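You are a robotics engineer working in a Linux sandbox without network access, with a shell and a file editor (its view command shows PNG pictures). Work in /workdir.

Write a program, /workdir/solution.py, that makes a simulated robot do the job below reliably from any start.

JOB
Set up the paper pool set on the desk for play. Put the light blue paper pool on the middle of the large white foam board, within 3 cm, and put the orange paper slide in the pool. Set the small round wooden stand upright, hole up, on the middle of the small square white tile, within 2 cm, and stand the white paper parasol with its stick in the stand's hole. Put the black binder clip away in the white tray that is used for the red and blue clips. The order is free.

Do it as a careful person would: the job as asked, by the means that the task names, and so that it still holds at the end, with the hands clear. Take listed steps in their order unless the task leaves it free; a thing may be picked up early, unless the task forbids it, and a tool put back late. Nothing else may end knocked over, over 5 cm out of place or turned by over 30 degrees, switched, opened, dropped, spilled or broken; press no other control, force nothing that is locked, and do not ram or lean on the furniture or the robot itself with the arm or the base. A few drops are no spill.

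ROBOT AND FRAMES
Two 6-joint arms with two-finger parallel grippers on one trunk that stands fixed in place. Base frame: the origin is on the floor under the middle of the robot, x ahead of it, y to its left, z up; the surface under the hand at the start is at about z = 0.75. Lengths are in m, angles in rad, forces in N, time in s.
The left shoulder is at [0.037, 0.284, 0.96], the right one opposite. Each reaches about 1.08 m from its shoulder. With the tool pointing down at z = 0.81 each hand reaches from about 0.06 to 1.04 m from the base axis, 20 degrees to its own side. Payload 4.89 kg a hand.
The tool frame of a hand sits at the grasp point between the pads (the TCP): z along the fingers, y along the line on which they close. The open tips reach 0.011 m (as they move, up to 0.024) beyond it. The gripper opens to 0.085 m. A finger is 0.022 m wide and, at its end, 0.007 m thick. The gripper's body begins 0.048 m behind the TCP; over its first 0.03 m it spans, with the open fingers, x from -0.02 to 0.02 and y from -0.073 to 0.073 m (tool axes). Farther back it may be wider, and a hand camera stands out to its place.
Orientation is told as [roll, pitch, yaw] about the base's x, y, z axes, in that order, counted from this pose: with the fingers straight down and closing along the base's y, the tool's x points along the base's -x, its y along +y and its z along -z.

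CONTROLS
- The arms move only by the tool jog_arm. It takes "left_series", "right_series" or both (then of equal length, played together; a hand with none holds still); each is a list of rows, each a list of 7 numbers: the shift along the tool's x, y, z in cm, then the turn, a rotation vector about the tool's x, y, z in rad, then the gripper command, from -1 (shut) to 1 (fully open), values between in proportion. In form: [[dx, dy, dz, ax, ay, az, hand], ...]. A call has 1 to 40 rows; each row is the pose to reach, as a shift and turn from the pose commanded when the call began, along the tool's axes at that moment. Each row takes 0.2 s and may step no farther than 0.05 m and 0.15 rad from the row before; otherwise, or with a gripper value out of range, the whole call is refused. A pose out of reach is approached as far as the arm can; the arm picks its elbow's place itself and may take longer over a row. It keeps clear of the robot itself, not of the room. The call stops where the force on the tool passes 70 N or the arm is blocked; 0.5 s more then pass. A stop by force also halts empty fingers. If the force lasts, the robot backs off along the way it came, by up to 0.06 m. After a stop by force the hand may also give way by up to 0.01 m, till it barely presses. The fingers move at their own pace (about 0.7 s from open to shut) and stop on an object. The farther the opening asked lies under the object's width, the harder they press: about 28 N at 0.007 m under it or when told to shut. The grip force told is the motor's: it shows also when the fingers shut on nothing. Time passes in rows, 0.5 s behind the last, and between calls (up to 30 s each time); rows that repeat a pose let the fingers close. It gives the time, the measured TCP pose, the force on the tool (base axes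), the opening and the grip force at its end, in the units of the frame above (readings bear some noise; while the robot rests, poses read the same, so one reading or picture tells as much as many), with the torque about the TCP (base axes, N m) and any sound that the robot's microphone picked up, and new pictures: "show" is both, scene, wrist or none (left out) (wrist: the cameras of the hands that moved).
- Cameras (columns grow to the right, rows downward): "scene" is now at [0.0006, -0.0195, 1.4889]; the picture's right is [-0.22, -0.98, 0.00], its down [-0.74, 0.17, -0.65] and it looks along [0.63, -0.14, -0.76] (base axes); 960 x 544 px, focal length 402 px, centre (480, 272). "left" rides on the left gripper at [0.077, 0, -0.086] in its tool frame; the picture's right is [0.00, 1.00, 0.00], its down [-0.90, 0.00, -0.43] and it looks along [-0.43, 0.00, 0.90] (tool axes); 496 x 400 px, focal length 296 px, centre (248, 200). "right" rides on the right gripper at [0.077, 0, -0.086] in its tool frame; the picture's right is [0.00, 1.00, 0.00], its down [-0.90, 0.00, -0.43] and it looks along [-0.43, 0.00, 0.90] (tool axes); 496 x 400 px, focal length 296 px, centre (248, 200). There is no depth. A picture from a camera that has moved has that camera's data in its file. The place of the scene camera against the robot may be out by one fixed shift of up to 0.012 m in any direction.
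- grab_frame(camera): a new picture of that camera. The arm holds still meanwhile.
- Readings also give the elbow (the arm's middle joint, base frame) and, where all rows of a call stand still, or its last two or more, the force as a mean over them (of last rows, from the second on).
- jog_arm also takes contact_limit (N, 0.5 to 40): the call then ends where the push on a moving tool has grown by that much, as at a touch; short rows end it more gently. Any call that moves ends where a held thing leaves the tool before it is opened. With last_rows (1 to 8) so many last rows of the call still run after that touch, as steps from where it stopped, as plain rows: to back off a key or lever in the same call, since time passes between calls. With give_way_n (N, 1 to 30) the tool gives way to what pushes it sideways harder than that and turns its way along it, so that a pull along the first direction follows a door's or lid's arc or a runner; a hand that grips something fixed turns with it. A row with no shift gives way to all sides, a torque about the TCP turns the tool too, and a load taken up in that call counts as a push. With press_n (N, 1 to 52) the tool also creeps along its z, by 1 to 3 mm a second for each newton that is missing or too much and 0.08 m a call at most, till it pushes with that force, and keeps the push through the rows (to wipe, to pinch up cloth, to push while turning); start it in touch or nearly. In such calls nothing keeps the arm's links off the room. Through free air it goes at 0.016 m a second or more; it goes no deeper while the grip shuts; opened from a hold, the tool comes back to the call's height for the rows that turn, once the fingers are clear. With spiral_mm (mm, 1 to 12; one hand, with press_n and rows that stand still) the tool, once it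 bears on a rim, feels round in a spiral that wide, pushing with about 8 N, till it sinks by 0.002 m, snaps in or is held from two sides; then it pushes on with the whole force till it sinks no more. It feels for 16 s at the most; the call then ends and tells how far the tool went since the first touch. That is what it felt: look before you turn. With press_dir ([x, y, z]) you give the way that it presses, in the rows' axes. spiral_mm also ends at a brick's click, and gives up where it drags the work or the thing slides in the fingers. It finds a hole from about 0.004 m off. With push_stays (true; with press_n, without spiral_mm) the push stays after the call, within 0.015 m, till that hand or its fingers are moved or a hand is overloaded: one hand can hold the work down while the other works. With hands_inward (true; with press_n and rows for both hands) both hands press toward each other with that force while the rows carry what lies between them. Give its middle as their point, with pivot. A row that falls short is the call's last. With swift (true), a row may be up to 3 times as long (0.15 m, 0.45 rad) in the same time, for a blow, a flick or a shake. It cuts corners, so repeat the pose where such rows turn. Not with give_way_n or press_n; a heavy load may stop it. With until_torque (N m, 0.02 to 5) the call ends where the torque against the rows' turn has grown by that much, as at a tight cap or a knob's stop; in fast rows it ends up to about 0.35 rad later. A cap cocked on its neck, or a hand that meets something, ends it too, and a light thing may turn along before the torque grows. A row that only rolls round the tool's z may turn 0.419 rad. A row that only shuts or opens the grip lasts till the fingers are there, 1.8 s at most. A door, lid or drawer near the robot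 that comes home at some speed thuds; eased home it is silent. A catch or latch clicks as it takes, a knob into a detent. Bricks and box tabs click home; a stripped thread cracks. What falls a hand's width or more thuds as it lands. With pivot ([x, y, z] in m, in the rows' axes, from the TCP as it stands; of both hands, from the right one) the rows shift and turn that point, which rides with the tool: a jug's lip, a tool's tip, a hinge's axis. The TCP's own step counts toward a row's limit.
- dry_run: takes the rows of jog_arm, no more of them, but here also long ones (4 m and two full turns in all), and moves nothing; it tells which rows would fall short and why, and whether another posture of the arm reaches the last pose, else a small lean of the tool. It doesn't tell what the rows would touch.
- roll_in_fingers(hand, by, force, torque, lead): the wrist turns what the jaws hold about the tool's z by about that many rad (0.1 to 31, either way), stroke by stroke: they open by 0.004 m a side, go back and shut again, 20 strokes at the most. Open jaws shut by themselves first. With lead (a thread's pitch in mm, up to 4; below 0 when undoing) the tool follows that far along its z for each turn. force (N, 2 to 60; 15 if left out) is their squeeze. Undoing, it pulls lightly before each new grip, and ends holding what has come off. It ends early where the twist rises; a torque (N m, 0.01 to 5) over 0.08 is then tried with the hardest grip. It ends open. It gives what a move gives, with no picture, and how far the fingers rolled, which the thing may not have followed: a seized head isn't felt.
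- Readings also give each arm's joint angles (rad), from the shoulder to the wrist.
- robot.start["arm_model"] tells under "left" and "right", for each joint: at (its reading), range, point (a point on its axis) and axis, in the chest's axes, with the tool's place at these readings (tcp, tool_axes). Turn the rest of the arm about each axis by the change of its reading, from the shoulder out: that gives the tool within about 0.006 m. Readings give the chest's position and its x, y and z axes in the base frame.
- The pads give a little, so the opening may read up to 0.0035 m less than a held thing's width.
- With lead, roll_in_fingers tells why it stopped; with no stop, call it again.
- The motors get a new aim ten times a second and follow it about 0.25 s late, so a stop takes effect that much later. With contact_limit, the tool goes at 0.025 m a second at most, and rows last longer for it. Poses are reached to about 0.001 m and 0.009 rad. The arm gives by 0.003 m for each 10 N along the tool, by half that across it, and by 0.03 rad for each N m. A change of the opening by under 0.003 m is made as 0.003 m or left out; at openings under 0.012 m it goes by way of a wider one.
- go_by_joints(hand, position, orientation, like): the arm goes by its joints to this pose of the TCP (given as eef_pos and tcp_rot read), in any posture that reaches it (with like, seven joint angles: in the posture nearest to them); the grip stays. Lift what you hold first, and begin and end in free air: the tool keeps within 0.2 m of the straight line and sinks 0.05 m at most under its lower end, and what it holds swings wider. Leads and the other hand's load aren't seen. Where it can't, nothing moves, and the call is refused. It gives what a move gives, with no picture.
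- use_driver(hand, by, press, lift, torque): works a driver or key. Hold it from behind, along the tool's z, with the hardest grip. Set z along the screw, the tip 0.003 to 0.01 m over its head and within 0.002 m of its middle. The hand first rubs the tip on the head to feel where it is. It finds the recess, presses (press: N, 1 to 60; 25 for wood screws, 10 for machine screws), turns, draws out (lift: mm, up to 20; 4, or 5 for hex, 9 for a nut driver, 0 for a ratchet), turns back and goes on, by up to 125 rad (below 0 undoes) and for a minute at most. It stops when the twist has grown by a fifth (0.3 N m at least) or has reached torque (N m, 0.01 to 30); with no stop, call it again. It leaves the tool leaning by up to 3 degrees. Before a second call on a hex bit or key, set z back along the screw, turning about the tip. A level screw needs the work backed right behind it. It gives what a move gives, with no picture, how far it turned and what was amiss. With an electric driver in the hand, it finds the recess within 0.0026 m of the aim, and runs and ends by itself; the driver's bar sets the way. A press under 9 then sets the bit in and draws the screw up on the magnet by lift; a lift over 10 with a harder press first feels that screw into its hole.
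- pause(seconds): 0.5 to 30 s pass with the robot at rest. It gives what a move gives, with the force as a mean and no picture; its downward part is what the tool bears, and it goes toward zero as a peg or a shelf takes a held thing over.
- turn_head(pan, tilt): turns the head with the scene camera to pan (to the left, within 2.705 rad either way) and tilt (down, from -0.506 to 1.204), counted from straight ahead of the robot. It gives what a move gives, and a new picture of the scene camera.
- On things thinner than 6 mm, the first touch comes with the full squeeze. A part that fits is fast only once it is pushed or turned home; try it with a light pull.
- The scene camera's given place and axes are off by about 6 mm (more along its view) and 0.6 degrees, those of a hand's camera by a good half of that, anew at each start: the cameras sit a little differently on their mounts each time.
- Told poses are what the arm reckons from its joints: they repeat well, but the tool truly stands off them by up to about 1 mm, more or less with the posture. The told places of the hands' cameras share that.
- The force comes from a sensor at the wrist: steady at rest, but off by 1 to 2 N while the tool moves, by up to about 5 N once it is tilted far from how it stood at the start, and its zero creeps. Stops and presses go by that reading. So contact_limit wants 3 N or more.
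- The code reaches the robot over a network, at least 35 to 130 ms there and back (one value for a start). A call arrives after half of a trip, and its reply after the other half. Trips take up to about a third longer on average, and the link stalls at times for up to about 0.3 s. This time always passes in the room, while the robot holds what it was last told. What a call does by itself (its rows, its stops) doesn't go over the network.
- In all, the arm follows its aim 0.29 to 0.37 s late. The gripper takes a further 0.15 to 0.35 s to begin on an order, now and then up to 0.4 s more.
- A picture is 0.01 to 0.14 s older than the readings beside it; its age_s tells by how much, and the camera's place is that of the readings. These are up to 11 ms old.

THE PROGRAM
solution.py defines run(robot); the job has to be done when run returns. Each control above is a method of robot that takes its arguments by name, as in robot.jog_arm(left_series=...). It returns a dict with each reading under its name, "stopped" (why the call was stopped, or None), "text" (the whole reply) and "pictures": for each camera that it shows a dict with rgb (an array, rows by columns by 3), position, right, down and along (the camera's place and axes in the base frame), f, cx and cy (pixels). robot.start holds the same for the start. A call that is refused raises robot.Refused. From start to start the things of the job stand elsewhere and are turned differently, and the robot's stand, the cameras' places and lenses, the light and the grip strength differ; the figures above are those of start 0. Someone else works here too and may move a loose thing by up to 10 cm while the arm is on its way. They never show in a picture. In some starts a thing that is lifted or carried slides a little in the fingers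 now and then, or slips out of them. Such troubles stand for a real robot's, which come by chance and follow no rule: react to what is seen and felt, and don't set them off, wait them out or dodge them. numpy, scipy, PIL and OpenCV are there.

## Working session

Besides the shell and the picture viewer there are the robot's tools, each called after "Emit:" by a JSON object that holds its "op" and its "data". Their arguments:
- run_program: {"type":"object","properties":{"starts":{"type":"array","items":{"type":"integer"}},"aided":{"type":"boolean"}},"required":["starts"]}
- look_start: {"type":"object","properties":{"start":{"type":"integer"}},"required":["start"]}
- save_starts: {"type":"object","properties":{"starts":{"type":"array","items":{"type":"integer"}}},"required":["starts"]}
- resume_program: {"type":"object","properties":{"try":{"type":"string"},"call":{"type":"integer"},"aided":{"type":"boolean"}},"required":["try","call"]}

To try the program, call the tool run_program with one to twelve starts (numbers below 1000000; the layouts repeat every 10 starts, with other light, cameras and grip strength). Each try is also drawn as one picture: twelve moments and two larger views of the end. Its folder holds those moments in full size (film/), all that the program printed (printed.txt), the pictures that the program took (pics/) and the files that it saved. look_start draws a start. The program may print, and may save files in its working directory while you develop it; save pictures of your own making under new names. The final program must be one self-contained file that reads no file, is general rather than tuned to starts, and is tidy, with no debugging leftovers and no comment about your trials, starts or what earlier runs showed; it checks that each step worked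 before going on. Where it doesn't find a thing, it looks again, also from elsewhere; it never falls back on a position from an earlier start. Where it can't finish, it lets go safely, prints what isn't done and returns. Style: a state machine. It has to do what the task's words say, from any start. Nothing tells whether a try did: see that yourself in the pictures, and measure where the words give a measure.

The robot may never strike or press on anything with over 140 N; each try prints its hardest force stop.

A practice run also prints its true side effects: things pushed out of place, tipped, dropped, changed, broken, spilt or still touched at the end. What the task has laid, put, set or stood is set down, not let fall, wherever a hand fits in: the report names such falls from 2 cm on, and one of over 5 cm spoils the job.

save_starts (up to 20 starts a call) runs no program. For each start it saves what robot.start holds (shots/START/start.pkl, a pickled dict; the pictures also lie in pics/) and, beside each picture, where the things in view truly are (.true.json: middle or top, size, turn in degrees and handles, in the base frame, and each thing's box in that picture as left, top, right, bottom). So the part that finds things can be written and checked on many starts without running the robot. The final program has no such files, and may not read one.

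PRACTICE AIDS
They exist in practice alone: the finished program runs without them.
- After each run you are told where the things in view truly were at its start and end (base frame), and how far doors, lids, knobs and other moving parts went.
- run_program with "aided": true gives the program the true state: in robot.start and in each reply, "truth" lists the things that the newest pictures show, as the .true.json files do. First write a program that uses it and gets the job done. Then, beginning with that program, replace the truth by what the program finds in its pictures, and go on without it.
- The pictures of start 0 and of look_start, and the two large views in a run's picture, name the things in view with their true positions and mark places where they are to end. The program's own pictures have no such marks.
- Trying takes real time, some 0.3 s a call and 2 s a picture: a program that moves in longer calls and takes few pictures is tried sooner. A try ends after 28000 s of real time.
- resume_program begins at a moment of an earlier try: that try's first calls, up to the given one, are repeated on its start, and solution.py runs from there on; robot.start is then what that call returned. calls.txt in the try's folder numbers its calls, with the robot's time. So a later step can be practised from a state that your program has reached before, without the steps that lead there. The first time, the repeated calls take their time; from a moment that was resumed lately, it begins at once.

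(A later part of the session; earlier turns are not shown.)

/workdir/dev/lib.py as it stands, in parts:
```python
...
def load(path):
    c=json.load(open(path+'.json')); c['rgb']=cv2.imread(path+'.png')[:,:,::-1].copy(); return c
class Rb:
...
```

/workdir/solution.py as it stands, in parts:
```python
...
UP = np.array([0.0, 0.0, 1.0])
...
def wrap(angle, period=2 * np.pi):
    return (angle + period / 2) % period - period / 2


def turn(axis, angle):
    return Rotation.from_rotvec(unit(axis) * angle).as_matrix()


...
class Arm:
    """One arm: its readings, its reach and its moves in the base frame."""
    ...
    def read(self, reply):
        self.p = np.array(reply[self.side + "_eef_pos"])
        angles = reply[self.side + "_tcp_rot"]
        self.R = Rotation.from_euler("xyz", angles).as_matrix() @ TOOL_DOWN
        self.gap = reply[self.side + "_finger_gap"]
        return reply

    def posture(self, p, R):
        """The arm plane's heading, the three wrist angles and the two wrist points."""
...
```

```bash
cd /workdir; cat dev/head.py dev/spy.py dev/exp.py dev/lib.py dev/ev1.py dev/mont.py
```

```text
import numpy as np, cv2, pickle, time
from scipy.spatial.transform import Rotation
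from collections import namedtuple
DESK=0.75
def truth(r, name):
    return [t for t in r['truth'] if t['name'] == name]
def spy_calls(robot):
    class W:
        def __init__(s): s.start=robot.start; s.Refused=robot.Refused; s.last=robot.start
        def __getattr__(s,n):
            f=getattr(robot,n)
            def g(**k):
                r=f(**k)
                if n=='jog_arm':
                    h='left' if 'left_series' in k else 'right'
                    print('  jog',h,len(k[h+'_series']),r['clock'],r[h+'_eef_pos'],r[h+'_tcp_rot'],'gap',r[h+'_finger_gap'],r[h+'_grip_force'],'F',r[h+'_ft_force'],r['stopped'] or '', [l for l in r['text'].split('\n') if 'sound' in l.lower() or 'short' in l or 'heard' in l] or '')
                s.last=r
                return r
            return g
    return W()
def watch(arm,target,dist,head,lean):
    R=tool(head,lean,head); arm.move(arm.view_pose(np.array(target),dist,R),R)
def snap(robot,cam,*names):
    r=robot.grab_frame(camera=cam)
    for n in names: print('   T',truth(r,n))
    return r
def run(robot):
    A=Arm(robot,'right'); A.jaws_aim=0.0
    def tr():
        r=robot.grab_frame(camera='left'); return np.array(truth(r,'paper parasol')[0]['centre']),np.array(truth(r,'wooden parasol stand')[0]['centre'])
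    p0=A.p.copy(); par,sd=tr(); p0[2]-=0.007; print(par,sd)
    base=p0+np.array([0.0005,-0.0005,0])
    for d in ([1.5,0],[-1.5,0],[0,1.5],[0,-1.5],[2.5,0],[-2.5,0],[0,2.5],[0,-2.5],[3.5,0],[-3.5,0]):
        t=base+np.array([d[0],d[1],0])/1000
        A.move(t+0.003*UP); A.move(t); A.move(t); at=A.p.copy()
        left=A.feel(at-0.014*UP,3,0.002); F=robot.pause(seconds=0.5)['right_ft_force']
        par,s2=tr(); print(d,np.round((at-base)*1000,1),'left',round(left*1000,1),F,par,s2,np.round((A.p-at)*1000,1))
        A.move(at_height(A.p,at[2]+0.003),step=0.01)
        base[:2]+=(s2-sd)[:2]; sd=s2
import sys, json, glob, os
exec(open('dev/head.py').read())
for f in sorted(glob.glob('parts/[1-4]*.py')): exec(compile(open(f).read(),f,'exec'))
np.set_printoptions(precision=4,suppress=True,linewidth=200)
def load(path):
    c=json.load(open(path+'.json')); c['rgb']=cv2.imread(path+'.png')[:,:,::-1].copy(); return c
class Rb:
    def __init__(s,n): s.start=pickle.load(open(f'shots/{n}/start.pkl','rb'))
def pose_from_shot(arm,shot,gap):
    r,d,a=(np.array(shot[k]) for k in('right','down','along'))
    x=-0.902*d-0.431*a; z=-0.431*d+0.902*a
    arm.R=np.column_stack([unit(x),unit(r),unit(z)]); arm.p=np.array(shot['position'])-arm.R@np.array([0.0765,0,-0.0857]); arm.gap=gap
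def pic(cam,path,gap=0.085):
    s=load(path); pose_from_shot(cam.arm,s,gap); p=cam.correct(s); p.rgb=s['rgb']; return p
exec(open('dev/lib.py').read())
SH={'foam base board':BOARD,'drip tile':TILE,'clip tray':TRAY,'paper pool':POOL,'paper slide':SLIDE,'binder clip':CLIP,'wooden parasol stand':STAND,'paper parasol':PARASOL}
def truths(s):
    T={}
    for k in (s,(s+10)%20):
      for c in('scene','left','right'):
        for t in json.load(open(f'shots/{k}/pics/000_{c}.true.json'))['things']:
            p=t.get('centre',t.get('top'))
            if t['name'] in SH and not(t['name']=='binder clip' and p[2]>.76): T[t['name']]=np.array(p)
    T['paper parasol']=T['paper parasol']+0.028*level(0.467); return T
res={}; tm={}
for s in range(20):
    rb=Rb(s); T=truths(s)
    for cam in('scene','left','right'):
        p=Picture(rb.start['pictures'][cam]) if cam=='scene' else HandCamera(Arm(rb,cam)).correct(rb.start['pictures'][cam])
        for n,sh in SH.items():
            t0=time.time(); F=search(p,sh,(0.33,-0.62),(1.05,0.5),DESK,3); tm.setdefault(n,[]).append(time.time()-t0)
            vis=~np.isnan(p.sample(p.cue('dark'),p.project(sh.parts[0].corners+at_height(T[n],DESK))[None])); 
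            good=[f for f in F if apart(f.place,T[n])<(.035 if cam=='scene' else .02)]; bad=[f for f in F if apart(f.place,T[n])>.045]
            r=res.setdefault((n,'scene' if cam=='scene' else 'hand'),{'g':[],'b':[],'e':[]})
            if vis.all(): r['g'].append(round(good[0].score*100) if good else 0); r['e']+=[apart(good[0].place,T[n])*1000] if good else []
            if bad: r['b'].append((round(bad[0].score*100),s,*np.round(bad[0].place[:2],2).tolist()))
for (n,c),r in res.items(): print(n,c,'t%.2f'%np.mean(tm[n]),'err',np.percentile(r['e'],[50,100]).round(1) if r['e'] else '','\n   good',sorted(r['g']),'\n   bad',sorted(r['b'])[::-1][:4])
import sys, cv2, numpy as np
out, cols, sc = sys.argv[1], int(sys.argv[2]), float(sys.argv[3])
ims=[]
for f in sys.argv[4:]:
    im=cv2.imread(f); 
    if ims: im=cv2.resize(im,(ims[0].shape[1],ims[0].shape[0]),interpolation=cv2.INTER_CUBIC if sc>1 else cv2.INTER_AREA)
    else: im=cv2.resize(im,None,fx=sc,fy=sc,interpolation=cv2.INTER_CUBIC if sc>1 else cv2.INTER_AREA)
    p=f.split('/'); cv2.putText(im,(p[1]+' ' if len(p)>2 else '')+p[-1][:-4],(4,14),0,0.45,(0,255,0),1)
    ims.append(im)
while len(ims)%cols: ims.append(np.zeros_like(ims[0]))
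cv2.imwrite(out,np.vstack([np.hstack(ims[i:i+cols]) for i in range(0,len(ims),cols)]))
```

```bash
cd /workdir; mkdir -p view; python dev/mont.py view/all10.png 2 0.9 shots/{0,1,2,3,4,5}/pics/000_scene.png; python dev/mont.py view/all10b.png 2 0.9 shots/{6,7,8,9}/pics/000_scene.png; ls runs/004_start0 runs/004_start0/pics; cat shots/0/pics/000_scene.true.json | head -c 5000
```

```text
runs/004_start0:
calls.txt
film
film.png
pics
printed.txt
solution.py

runs/004_start0/pics:
000_left.json
000_left.png
000_right.json
000_right.png
000_scene.json
000_scene.png
004_right.json
004_right.png
009_right.json
009_right.png
012_right.json
012_right.png
019_right.json
019_right.png
023_right.json
023_right.png
028_left.json
028_left.png
032_right.json
032_right.png
033_left.json
033_left.png
035_right.json
035_right.png
040_left.json
040_left.png
041_right.json
041_right.png
043_left.json
043_left.png
046_left.json
046_left.png
048_left.json
048_left.png
050_left.json
050_left.png
053_left.json
053_left.png
062_left.json
062_left.png
066_left.json
066_left.png
069_left.json
069_left.png
070_right.json
070_right.png
{"time_s": 0.0, "things": [{"name": "binder clip", "centre": [0.661, 0.042, 0.758], "size": [0.019, 0.032, 0.013], "yaw": 125.0, "tilt": 0, "foot_top_z": [0.751, 0.764], "box": [382, 264, 396, 275]}, {"name": "clip tray", "centre": [0.477, -0.334, 0.761], "size": [0.17, 0.09, 0.022], "yaw": -154.0, "tilt": 0, "foot_top_z": [0.75, 0.772], "box": [525, 266, 605, 335]}, {"name": "paper pool", "centre": [0.817, 0.244, 0.767], "size": [0.173, 0.143, 0.034], "yaw": 122.0, "tilt": 0, "foot_top_z": [0.75, 0.784], "box": [258, 201, 349, 270]}, {"name": "foam base board", "top": [0.53, 0.15, 0.755], "size": [0.23, 0.16], "yaw": -90.0}, {"name": "paper slide", "centre": [0.756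, 0.063, 0.761], "corners": [[0.811, 0.055, 0.757], [0.7, 0.108, 0.758], [0.685, 0.073, 0.758], [0.8, 0.029, 0.757]], "top_z": 0.776, "own_corners": [[0.7, 0.108, 0.758], [0.685, 0.073, 0.758], [0.794, 0.032, 0.75], [0.805, 0.057, 0.75]], "lies_open": 0.75, "box": [360, 225, 390, 264]}, {"name": "wooden parasol stand", "centre": [0.711, -0.094, 0.763], "size": [0.042, 0.042, 0.026], "yaw": 110.0, "tilt": 0, "foot_top_z": [0.75, 0.776], "box": [433, 235, 450, 252]}, {"name": "drip tile", "centre": [0.759, -0.267, 0.753], "size": [0.07, 0.07, 0.006], "yaw": -70.0, "tilt": 0, "foot_top_z": [0.75, 0.756], "box": [484, 210, 520, 236]}, {"name": "paper parasol", "centre": [0.862, -0.126, 0.774], "size": [0.077, 0.079, 0.114], "yaw": -75.0, "tilt": 67, "foot_top_z": [0.704, 0.845], "box": [427, 182, 456, 216]}, {"name": "parasol stand hole", "top": [0.711, -0.094, 0.754], "size": [0.008, 0.008], "yaw": 110.0}, {"name": "foam base board", "centre": [0.53, 0.15, 0.752], "size": [0.24, 0.17, 0.005], "yaw": -90.0, "tilt": 0, "foot_top_z": [0.75, 0.755], "box": [283, 283, 404, 370]}, {"name": "paper swim ring", "centre": [0.685, -0.315, 0.75], "corners": [[0.696, -0.326, 0.75], [0.691, -0.301, 0.75], [0.674, -0.304, 0.75], [0.674, -0.326, 0.75]], "top_z": 0.75, "own_corners": [[0.674, -0.304, 0.75], [0.674, -0.326, 0.75], [0.696, -0.326, 0.75], [0.696, -0.304, 0.75]], "lies_open": 1.0, "box": [521, 235, 533, 244]}, {"name": "red binder clip upper wire", "centre": [0.521, -0.314, 0.77], "handles": [[0.515, -0.318, 0.777]], "moves": "turns", "axis": [-0.64, 0.77, 0.0], "pivot": [0.533, -0.304, 0.757], "now": -0.0, "shut_open": [0.0, 160.0]}, {"name": "red binder clip jaw", "centre": [0.528, -0.308, 0.762], "moves": "turns", "axis": [0.64, -0.77, 0.0], "pivot": [0.522, -0.312, 0.768],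 "now": -0.0, "shut_open": [0.0, 38.0], "box": [539, 279, 552, 288]}, {"name": "binder clip", "centre": [0.526, -0.309, 0.762], "size": [0.019, 0.032, 0.013], "yaw": -140.0, "tilt": 0, "foot_top_z": [0.755, 0.768], "box": [539, 280, 553, 292]}, {"name": "paper swim ring", "centre": [0.68, -0.385, 0.75], "corners": [[0.694, -0.379, 0.75], [0.674, -0.37, 0.75], [0.666, -0.391, 0.75], [0.68, -0.401, 0.75]], "top_z": 0.75, "own_corners": [[0.669, -0.374, 0.75], [0.669, -0.396, 0.75], [0.691, -0.396, 0.75], [0.691, -0.375, 0.75]], "lies_open": 1.0, "box": [548, 233, 560, 241]}, {"name": "black binder clip upper wire", "centre": [0.657, 0.047, 0.766], "handles": [[0.653, 0.054, 0.773]], "moves": "turns", "axis": [0.81, 0.58, 0.0], "pivot": [0.666, 0.034, 0.753], "now": -0.0, "shut_open": [0.0, 160.0]}]}
```

View /workdir/view/all10.png

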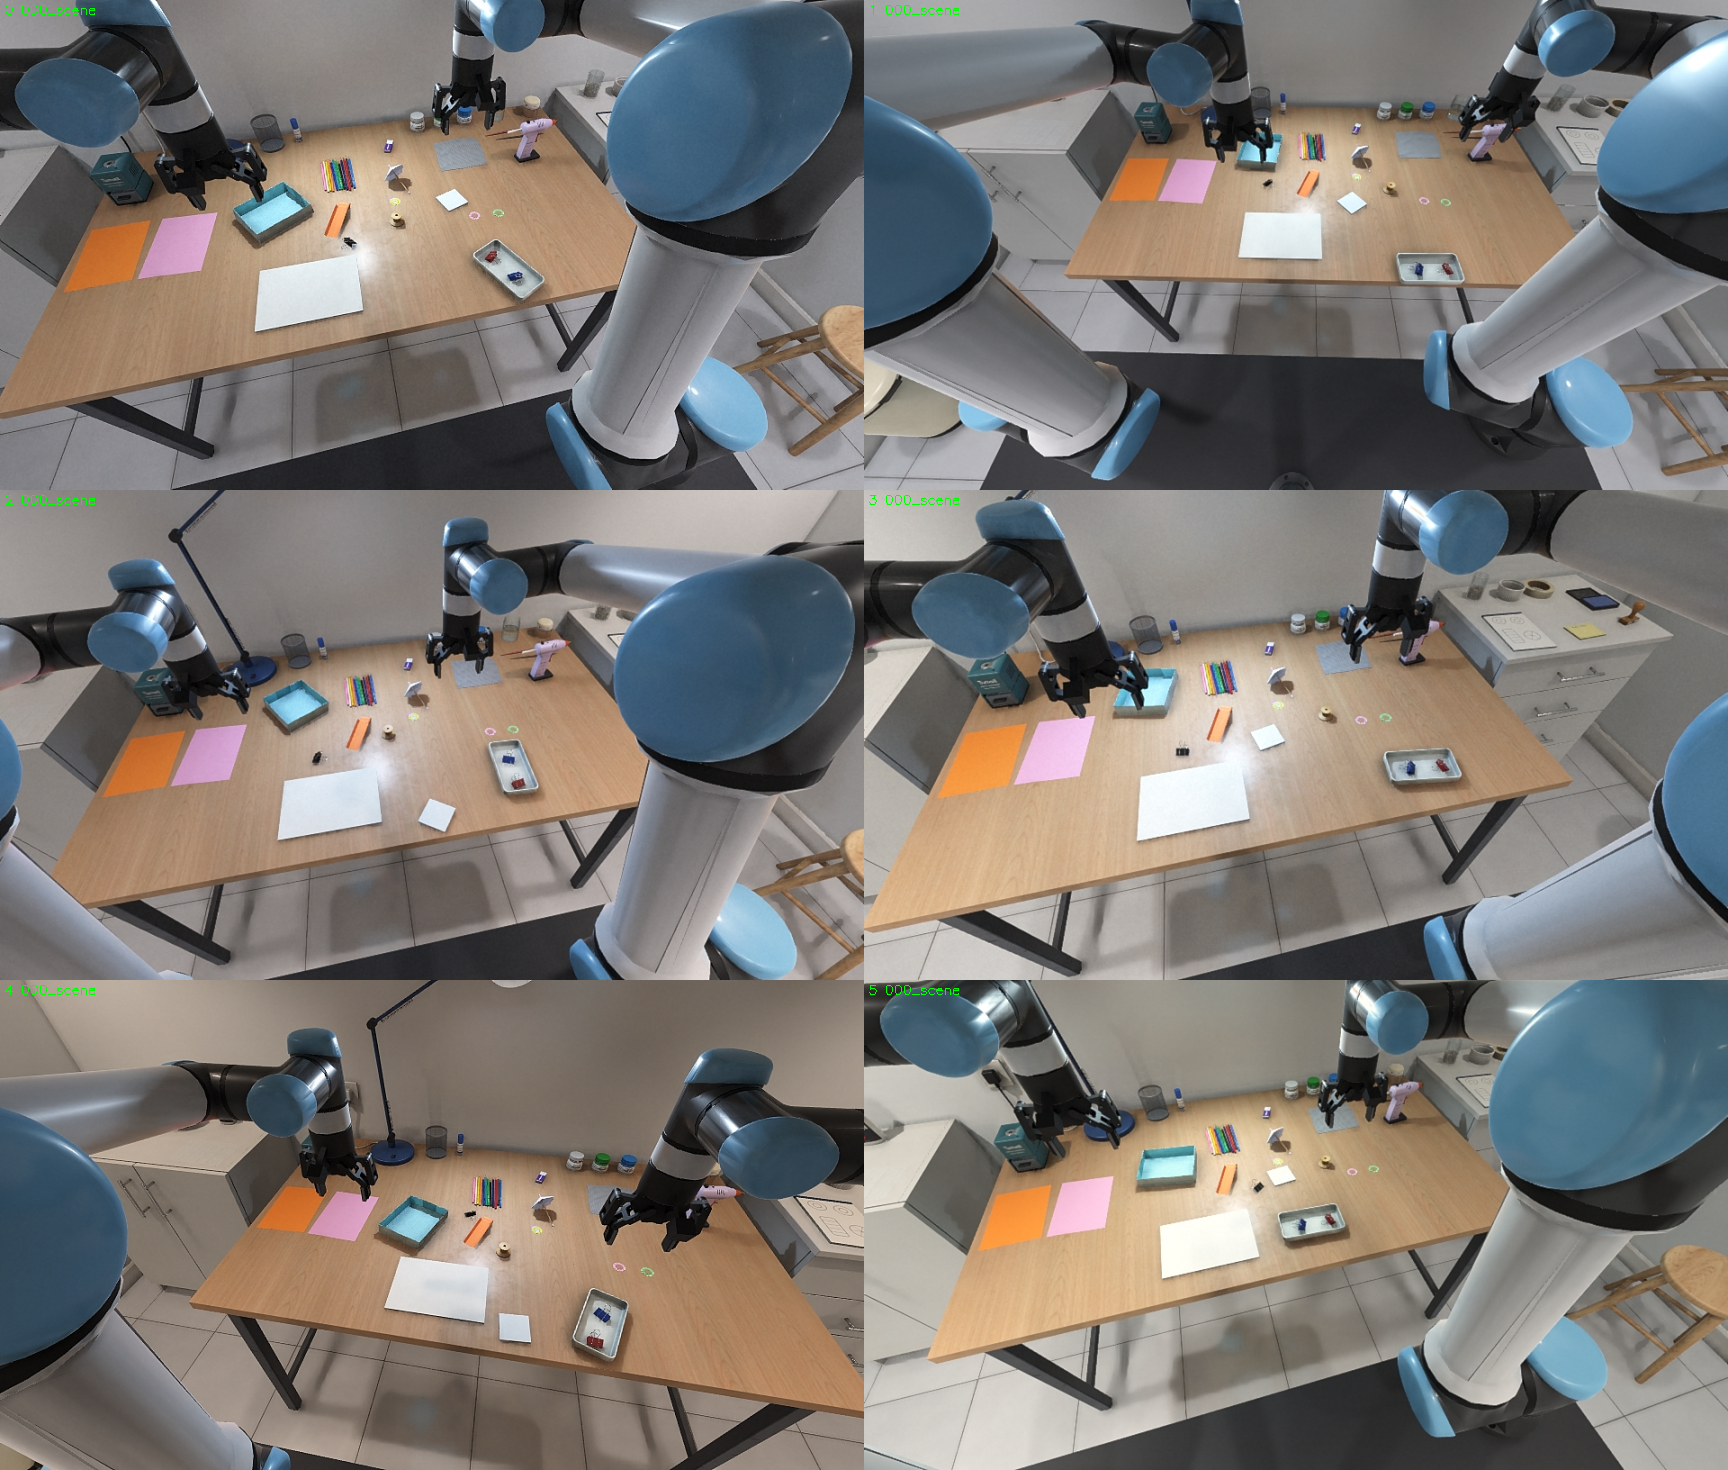

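```bash
cd /workdir; python dev/mont.py view/m2.png 5 0.75 $(ls runs/004_start0/pics/*_{left,right}.png | sort | head -20); ls runs/002_start0/pics/*.png runs/003_start0/pics/*.png | tr '\n' ' '; cat runs/004_start0/solution.py | tail -75
```

```text
runs/002_start0/pics/000_left.png runs/002_start0/pics/000_right.png runs/002_start0/pics/000_scene.png runs/002_start0/pics/003_right.png runs/002_start0/pics/006_right.png runs/002_start0/pics/008_right.png runs/002_start0/pics/011_right.png runs/002_start0/pics/013_right.png runs/002_start0/pics/015_right.png runs/002_start0/pics/018_right.png runs/002_start0/pics/021_right.png runs/002_start0/pics/023_right.png runs/002_start0/pics/026_right.png runs/002_start0/pics/028_right.png runs/002_start0/pics/031_right.png runs/002_start0/pics/035_left.png runs/002_start0/pics/037_left.png runs/002_start0/pics/039_left.png runs/003_start0/pics/000_left.png runs/003_start0/pics/000_right.png runs/003_start0/pics/000_scene.png runs/003_start0/pics/002_left.png runs/003_start0/pics/007_left.png runs/003_start0/pics/009_left.png runs/003_start0/pics/012_left.png runs/003_start0/pics/018_left.png runs/003_start0/pics/024_right.png runs/003_start0/pics/029_right.png runs/003_start0/pics/030_left.png runs/003_start0/pics/033_right.png runs/003_start0/pics/034_left.png runs/003_start0/pics/036_right.png runs/003_start0/pics/037_left.png runs/003_start0/pics/043_right.png runs/003_start0/pics/046_right.png runs/003_start0/pics/049_right.png runs/003_start0/pics/053_right.png         return float(np.linalg.norm(p - self.p))

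    def jaws(self, gap):
        self.jaws_aim = gap
        self.play([(self.p, self.R)])
        self.play([(self.p, self.R)] * 2)

    def view_pose(self, target, distance, R):
        """The TCP place from which the camera has the target in its middle."""
        return target - R @ (distance * self.SIGHT + self.CAMERA)


def truth(r, name):
    return [t for t in r['truth'] if t['name'] == name]
def spy_calls(robot):
    class W:
        def __init__(s): s.start=robot.start; s.Refused=robot.Refused; s.last=robot.start
        def __getattr__(s,n):
            f=getattr(robot,n)
            def g(**k):
                r=f(**k)
                if n=='jog_arm':
                    h='left' if 'left_series' in k else 'right'
                    print('  jog',h,len(k[h+'_series']),r['clock'],r[h+'_eef_pos'],r[h+'_tcp_rot'],'gap',r[h+'_finger_gap'],r[h+'_grip_force'],'F',r[h+'_ft_force'],r['stopped'] or '', [l for l in r['text'].split('\n') if 'sound' in l.lower() or 'short' in l or 'heard' in l] or '')
                s.last=r
                return r
            return g
    return W()
def watch(arm,target,dist,head,lean):
    R=tool(head,lean,head); arm.move(arm.view_pose(np.array(target),dist,R),R)
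def snap(robot,cam,*names):
    r=robot.grab_frame(camera=cam)
    for n in names: print('   T',truth(r,n))
    return r
def run(robot):
    robot=spy_calls(robot)
    L=Arm(robot,'left'); A=Arm(robot,'right'); st=robot.start
    L.move(np.array([0.45,0.52,1.02]),tool(0))
    sd=np.array(truth(st,'wooden parasol stand')[0]['centre']); ti=np.array(truth(st,'drip tile')[0]['centre'])
    print('STAND'); A.jaws_aim=0.06
    g=at_height(sd,DESK+0.010+tip_reach(0.03)); R=tool(0)
    A.move(g+0.06*UP,R); snap(robot,'right')
    A.feel(g); A.jaws(0.02); snap(robot,'right','wooden parasol stand')
    p=at_height(ti,g[2]+0.006)
    A.move(g+0.03*UP,step=0.02); A.move(p+0.024*UP,step=0.02); snap(robot,'right','wooden parasol stand')
    print(A.feel(p-0.002*UP,3)); A.jaws(0.06); A.move(p+0.08*UP); r=snap(robot,'right','wooden parasol stand')
    hole=at_height(truth(r,'wooden parasol stand')[0]['centre'],DESK+0.032)
    print('PARASOL')
    phi=np.radians(26.8); el=np.radians(23); u=np.cos(el)*level(phi)+np.sin(el)*UP
    foot=np.array([0.862,-0.126,0.774])-0.057*u; foot[2]=0.7525
    lean=np.radians(4); R0=tool(phi+np.pi,lean,phi)
    g=foot+0.036*u-R0[:,2]*0.018
    A.jaws_aim=0.03
    print(A.reaches(g,R0),A.posture(g,R0))
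    A.move(g+0.09*UP,R0); snap(robot,'right')
    watch(L,g+0.02*UP,0.28,phi-np.pi/2,0.6)
    A.move(g+0.03*UP);A.feel(g); snap(robot,'left'); A.jaws(0); snap(robot,'right','paper parasol'); snap(robot,'left')
    ft=A.R.T@(foot-A.p)
    A.move(A.p+0.05*UP,step=0.02); snap(robot,'right','paper parasol')
    for H in np.radians([40,60,80,100,120]):
        R1=tool(H+np.pi,lean+np.pi/2-el,H); p=hole-0.018*UP-R1@ft
        print(np.degrees(H),A.reaches(p,R1),A.posture(p,R1))
    H=np.radians(80); R1=tool(H+np.pi,lean+np.pi/2-el,H); p=hole-R1@ft
    watch(L,hole+0.03*UP,0.27,np.radians(-84),0.45)
    A.move(p+0.06*UP,R1,step=0.025); snap(robot,'left','paper parasol'); snap(robot,'right')
    A.move(p+0.015*UP); snap(robot,'left','paper parasol')
    watch(L,hole+0.02*UP,0.25,np.radians(-4),0.45); snap(robot,'left')
    A.move(p+0.004*UP); r=snap(robot,'left','paper parasol')
    watch(L,hole+0.02*UP,0.23,np.radians(-4),0.65); snap(robot,'left')
    watch(L,hole+0.02*UP,0.23,np.radians(-84),0.65); snap(robot,'left')
    for d in ([0.001,0,0],[0.001,0,0],[-0.001,0,0],[-0.001,0,0],[0,0.0005,0],[0,-0.0005,0]):
        A.play([(A.p+d,A.R)]*2)
    print(A.feel(A.p-0.021*UP,3,0.002)); snap(robot,'left','paper parasol','wooden parasol stand')
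    A.jaws(0.03); snap(robot,'left','paper parasol','wooden parasol stand')
    A.move(A.p-0.07*level(H),step=0.015); snap(robot,'left','paper parasol','wooden parasol stand'); snap(robot,'right')
```

View /workdir/view/all10b.png

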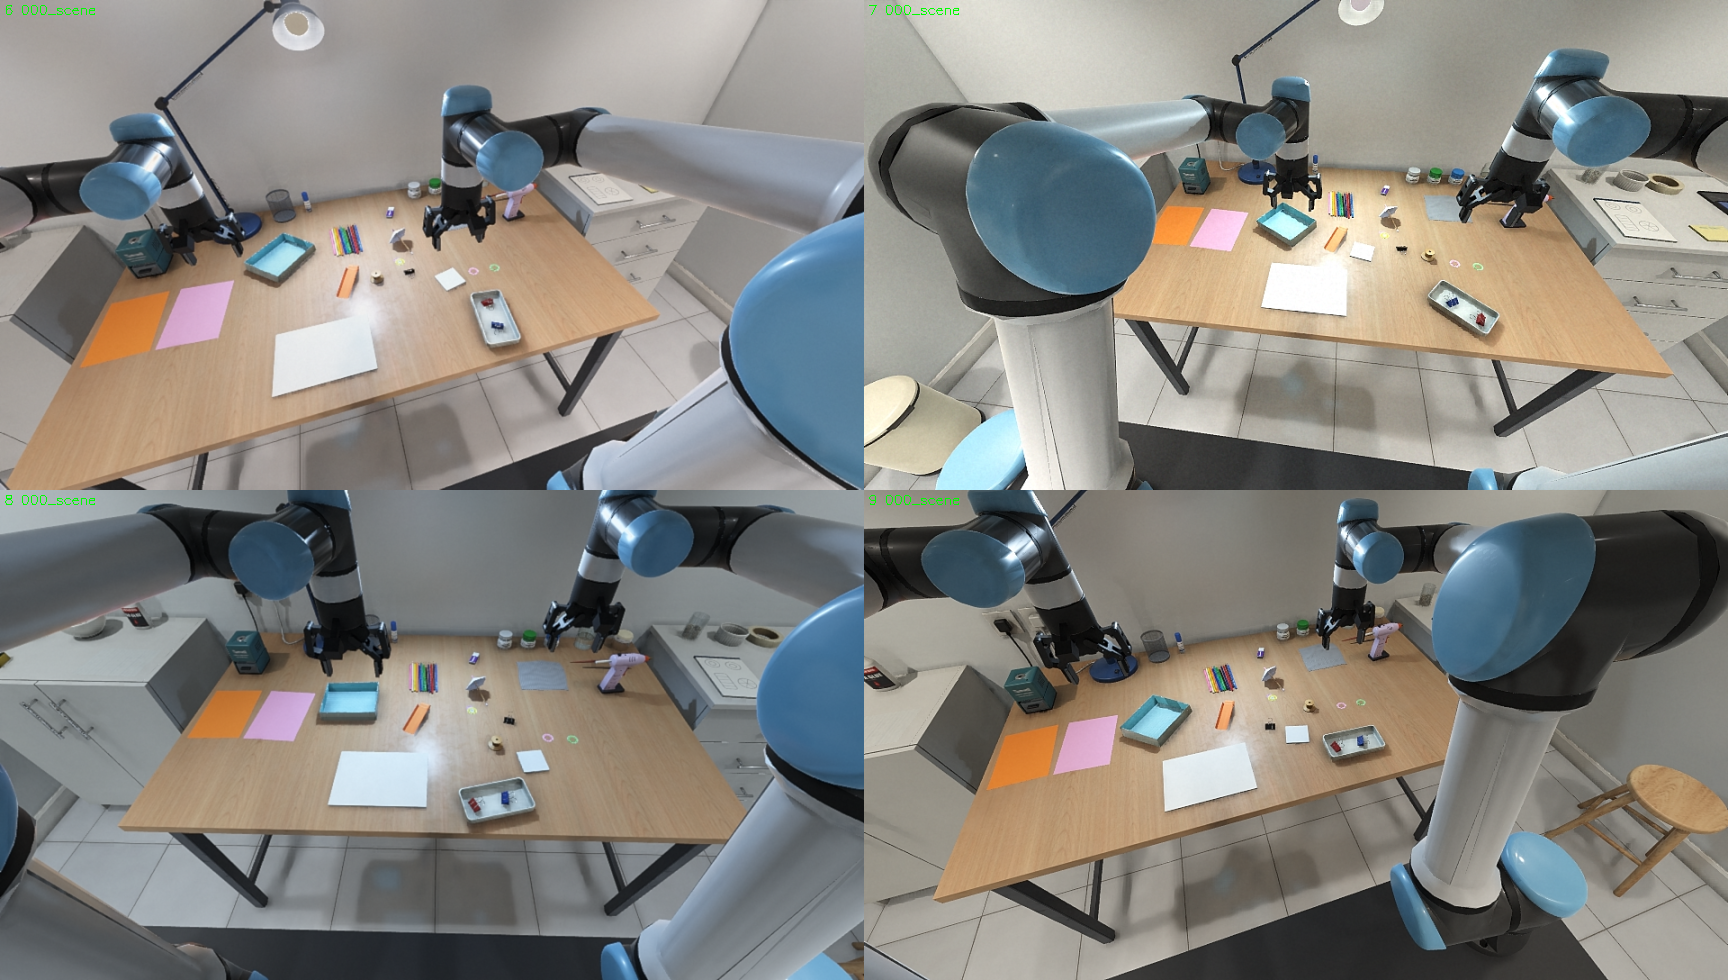

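View /workdir/view/m2.png

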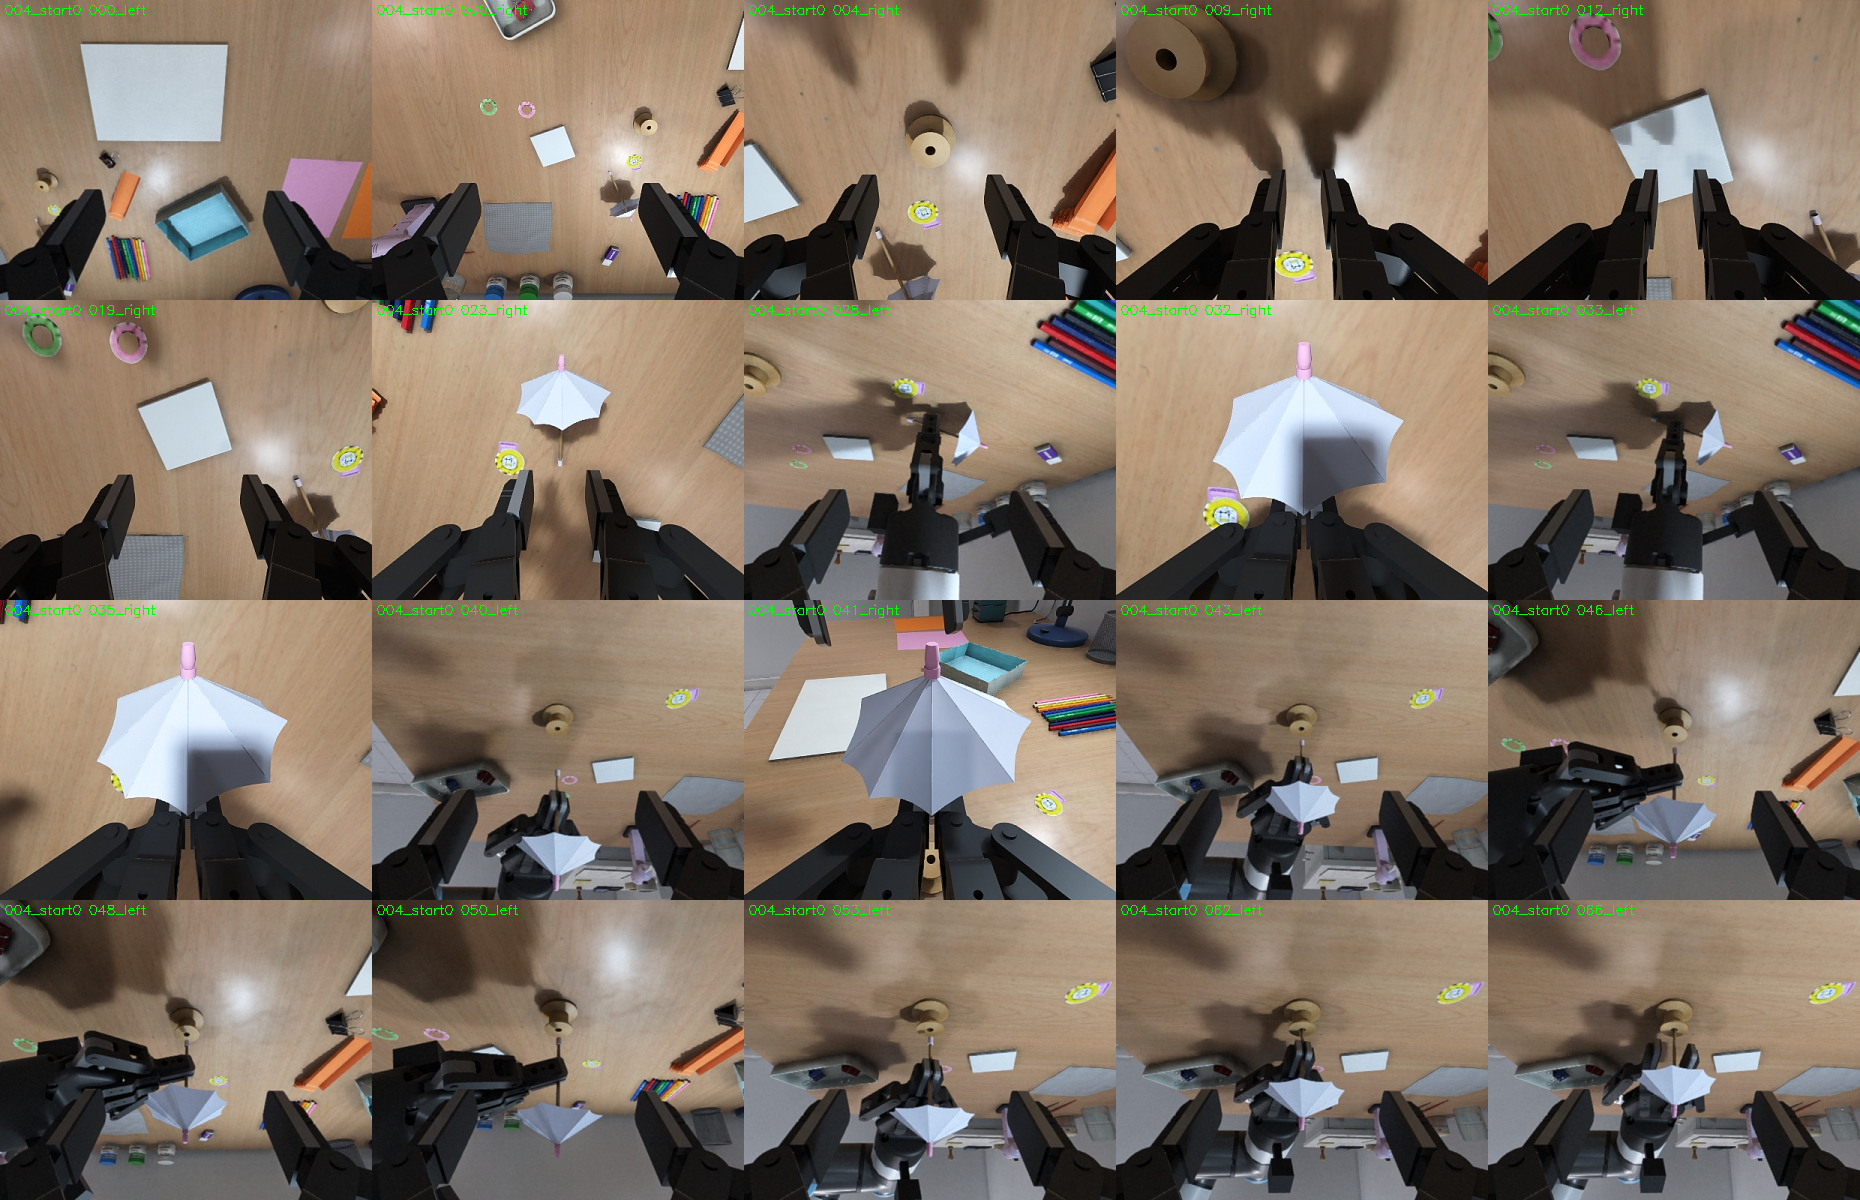

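```bash
cd /workdir; sed -n '/^def run/,$p' runs/003_start0/solution.py; grep -n "gap" runs/002_start0/printed.txt runs/003_start0/printed.txt runs/004_start0/printed.txt | awk '{for(i=1;i<=NF;i++) if($i=="gap") print $(i+1),$(i+2)}' | sort -n | uniq | head -30 | tr '\n' ';'
python - <<'E'
exec(open('dev/lib.py').read())
for s in range(10):
    T={}
    cl=set()
    for k in (s,s+10):
      for c in('scene','left','right'):
        for t in json.load(open(f'shots/{k}/pics/000_{c}.true.json'))['things']:
            if t['name']=='binder clip': cl.add((*t['centre'],t['yaw']))
            elif 'centre' in t: T[t['name']]=t
    tr=T['clip tray']; R=turn(UP,np.radians(tr['yaw']))
    print(s,'tray',tr['centre'][:2],tr['yaw'],[((R.T@(np.array(c[:3])-tr['centre']))[:2].round(3).tolist(),round(np.degrees(wrap(np.radians(c[3]-tr['yaw']))))) for c in cl if c[2]>.76],'clip',[c for c in cl if c[2]<.76],'tile',T['drip tile']['centre'][:2],'stand',T['wooden parasol stand']['centre'][:2],'par',T['paper parasol']['centre'][:2])
a=Arm(Rb(0),'right'); print(a.shoulder,a.offset,a.span,a.wrist_link,a.hand_length,a.twist_limit)
for s in range(20): a=Arm(Rb(s),'right'); print(a.shoulder.round(3),a.p.round(2),a.posture(a.p,a.R)[0].round(2),end=' | ')
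E
```

```text
def run(robot):
    robot=spy_calls(robot)
    L=Arm(robot,'left'); A=Arm(robot,'right'); st=robot.start
    po=truth(st,'paper pool')[0]; c=np.array(po['centre']); yaw=np.radians(po['yaw'])
    bd=np.array([t for t in truth(st,'foam base board') if 'top' in t][0]['top'])
    n=level(yaw+np.pi/2); n*= -np.sign(n[0])
    g=at_height(c+0.066*n,DESK+0.016+0.024)
    R=tool(heading_of(n)+np.pi/2)
    print('POOL',L.posture(g,R)[0])
    L.jaws_aim=0.03
    L.move(g+0.06*UP,R); snap(robot,'left')
    print(L.feel(g)); L.jaws(0); snap(robot,'left','paper pool')
    L.move(g+0.045*UP,step=0.02); snap(robot,'left','paper pool')
    T=turn(UP,wrap(np.pi/2-yaw,np.pi))
    p=at_height(bd+T@(g-c),g[2]+0.005)
    L.move(p+0.04*UP,T@R,step=0.02); snap(robot,'left','paper pool')
    print(L.feel(p)); L.jaws(0.03); L.move(p+0.08*UP); snap(robot,'left','paper pool')
    L.jaws_aim=0.085
    # slide
    low=np.array([0.6930,0.0905,0.7505]); u=level(heading_of([0.1065,-0.046]))
    slope=np.radians(10.3); e=np.cos(slope)*u+np.sin(slope)*UP; nb=np.cos(slope)*UP-np.sin(slope)*u
    s=-np.cross(UP,u)   # right rail
    root=low+0.072*e+0.0132*s
    fl=np.radians(28)
    z=-(np.cos(fl)*nb+np.sin(fl)*s); x=-e; R=np.column_stack([x,np.cross(z,x),z])
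    g=root-z*(0.024+0.001)
    watch(L,root,0.24,heading_of(u)+0.0,0.35)
    L.move(L.p+np.array([-0.03,0.08,0.0]))
    A.jaws_aim=0.02
    print('SLIDE',A.reaches(g,R))
    A.move(g+0.06*UP,R); snap(robot,'right'); A.settle(g-0.025*z)
    print(A.feel(g)); snap(robot,'right','paper slide'); snap(robot,'left'); A.jaws(0); snap(robot,'right','paper slide');snap(robot,'left')
    A.move(g+0.05*UP,step=0.015); snap(robot,'right','paper slide');snap(robot,'left')
    L.move(np.array([0.45,0.52,1.02]),tool(0))
    T=turn(UP,wrap(np.pi/2-heading_of(u),2*np.pi)); c=low+0.059*u
    p=at_height(bd+T@(g-c),g[2]+0.007)
    print(A.reaches(p,T@R))
    A.move(p+0.043*UP,T@R,step=0.02); snap(robot,'right','paper slide')
    print(A.feel(p)); snap(robot,'right','paper slide'); A.jaws(0.018); snap(robot,'right','paper slide'); A.move(A.p-0.02*A.R[:,2]); A.move(A.p+0.08*UP); snap(robot,'right','paper slide')
0.0011 26.8;0.0011 27.6;0.0011 27.8;0.0011 28.0;0.0011 28.1;0.0015 20.5;0.0015 20.6;0.0015 20.9;0.0015 21.0;0.0015 21.1;0.0032 22.9;0.0032 23.1;0.0032 23.2;0.0032 23.3;0.0032 23.5;0.0032 23.6;0.0032 23.7;0.0032 23.8;0.0184 0.0;0.0199 0.0;0.0199 0.1;0.0199 0.2;0.0203 0.0;0.0203 0.1;0.03 0.0;0.03 0.1;0.0304 0.0;0.0304 0.1;0.06 0.0;0.06 0.1;0 tray [0.477, -0.334] -154.0 [([-0.055, -0.001], 14)] clip [(0.661, 0.042, 0.758, 125.0)] tile [0.759, -0.267] stand [0.711, -0.094] par [0.862, -0.126]
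1 tray [0.417, -0.365] 91.0 [([-0.055, -0.001], 14)] clip [(0.751, 0.109, 0.758, -130.0)] tile [0.666, -0.174] stand [0.73, -0.306] par [0.862, -0.226]
2 tray [0.539, -0.328] -3.0 [([0.025, 0.001], -21)] clip [(0.681, 0.189, 0.758, -104.0)] tile [0.438, -0.103] stand [0.733, -0.017] par [0.862, -0.126]
3 tray [0.492, -0.45] 82.0 [([0.025, 0.001], -21)] clip [(0.672, 0.12, 0.758, -12.0)] tile [0.676, -0.1] stand [0.722, -0.273] par [0.862, -0.176]
4 tray [0.538, -0.283] -22.0 [([-0.054, -0.001], 14)] clip [(0.879, 0.051, 0.758, -147.0)] tile [0.495, -0.089] stand [0.734, -0.057] par [0.912, -0.176]
5 tray [0.563, -0.227] 88.0 [([-0.055, -0.001], 14)] clip [(0.739, -0.117, 0.758, 40.0)] tile [0.773, -0.195] stand [0.79, -0.343] par [0.912, -0.226]
6 tray [0.497, -0.348] 174.0 [([0.025, 0.002], -21), ([-0.055, -0.001], 14)] clip [(0.739, -0.17, 0.758, -176.0)] tile [0.671, -0.282] stand [0.74, -0.068] par [0.862, -0.176]
7 tray [0.558, -0.388] 51.0 [([0.025, 0.001], -21)] clip [(0.781, -0.252, 0.758, -170.0)] tile [0.751, -0.121] stand [0.754, -0.333] par [0.912, -0.226]
8 tray [0.464, -0.14] -76.0 [([0.025, 0.002], -21)] clip [(0.746, -0.21, 0.758, -15.0)] tile [0.594, -0.254] stand [0.651, -0.16] par [0.862, -0.126]
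9 tray [0.561, -0.379] -92.0 [([0.025, 0.002], -21), ([-0.055, -0.001], 14)] clip [(0.705, -0.159, 0.758, -16.0)] tile [0.65, -0.231] stand [0.755, -0.307] par [0.912, -0.226]
[ 0.06   -0.42    0.9601] 0.13400649 0.8170804416962938 0.09993022565770579 0.24209999999999998 2.99433
[ 0.06 -0.42  0.96] [ 0.65 -0.26  1.07] [ 0.05  0.    0.   -0.05] | [ 0.06 -0.42  0.96] [ 0.61 -0.43  1.05] [-0.27 -0.    0.    0.27] | [ 0.06 -0.42  0.96] [ 0.64 -0.19  1.03] [ 0.16  0.    0.   -0.16] | [ 0.06 -0.42  0.96] [ 0.52 -0.29  1.1 ] [-0.02  0.    0.    0.02] | [ 0.06 -0.42  0.96] [ 0.5  -0.25  1.06] [ 0.08 -0.    0.   -0.08] | [ 0.06 -0.42  0.96] [ 0.61 -0.32  1.04] [-0.06  0.    0.    0.06] | [ 0.06 -0.42  0.96] [ 0.51 -0.24  1.05] [ 0.11  0.    0.   -0.11] | [ 0.06 -0.42  0.96] [ 0.55 -0.32  1.08] [-0.08  0.    0.    0.08] | [ 0.06 -0.42  0.96] [ 0.65 -0.28  1.08] [ 0.01  0.    0.   -0.01] | [ 0.06 -0.42  0.96] [ 0.67 -0.36  1.04] [-0.12  0.   -0.    0.12] | [ 0.06 -0.42  0.96] [ 0.67 -0.31  1.07] [-0.04  0.    0.    0.04] | [ 0.06 -0.42  0.96] [ 0.66 -0.42  1.02] [-0.23  0.    0.    0.23] | [ 0.06 -0.42  0.96] [ 0.61 -0.22  1.06] [ 0.11  0.    0.   -0.11] | [ 0.06 -0.42  0.96] [ 0.69 -0.35  1.05] [-0.11  0.   -0.    0.11] | [ 0.06 -0.42  0.96] [ 0.56 -0.26  1.05] [ 0.06  0.    0.   -0.06] | [ 0.06 -0.42  0.96] [ 0.64 -0.41  1.06] [-0.22  0.    0.    0.22] | [ 0.06 -0.42  0.96] [ 0.57 -0.28  1.01] [ 0.  0.  0. -0.] | [ 0.06 -0.42  0.96] [ 0.67 -0.39  1.04] [-0.17  0.   -0.    0.17] | [ 0.06 -0.42  0.96] [ 0.61 -0.22  1.07] [ 0.12  0.    0.   -0.12] | [ 0.06 -0.42  0.96] [ 0.59 -0.45  1.  ] [-0.31  0.    0.    0.31] | 
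```

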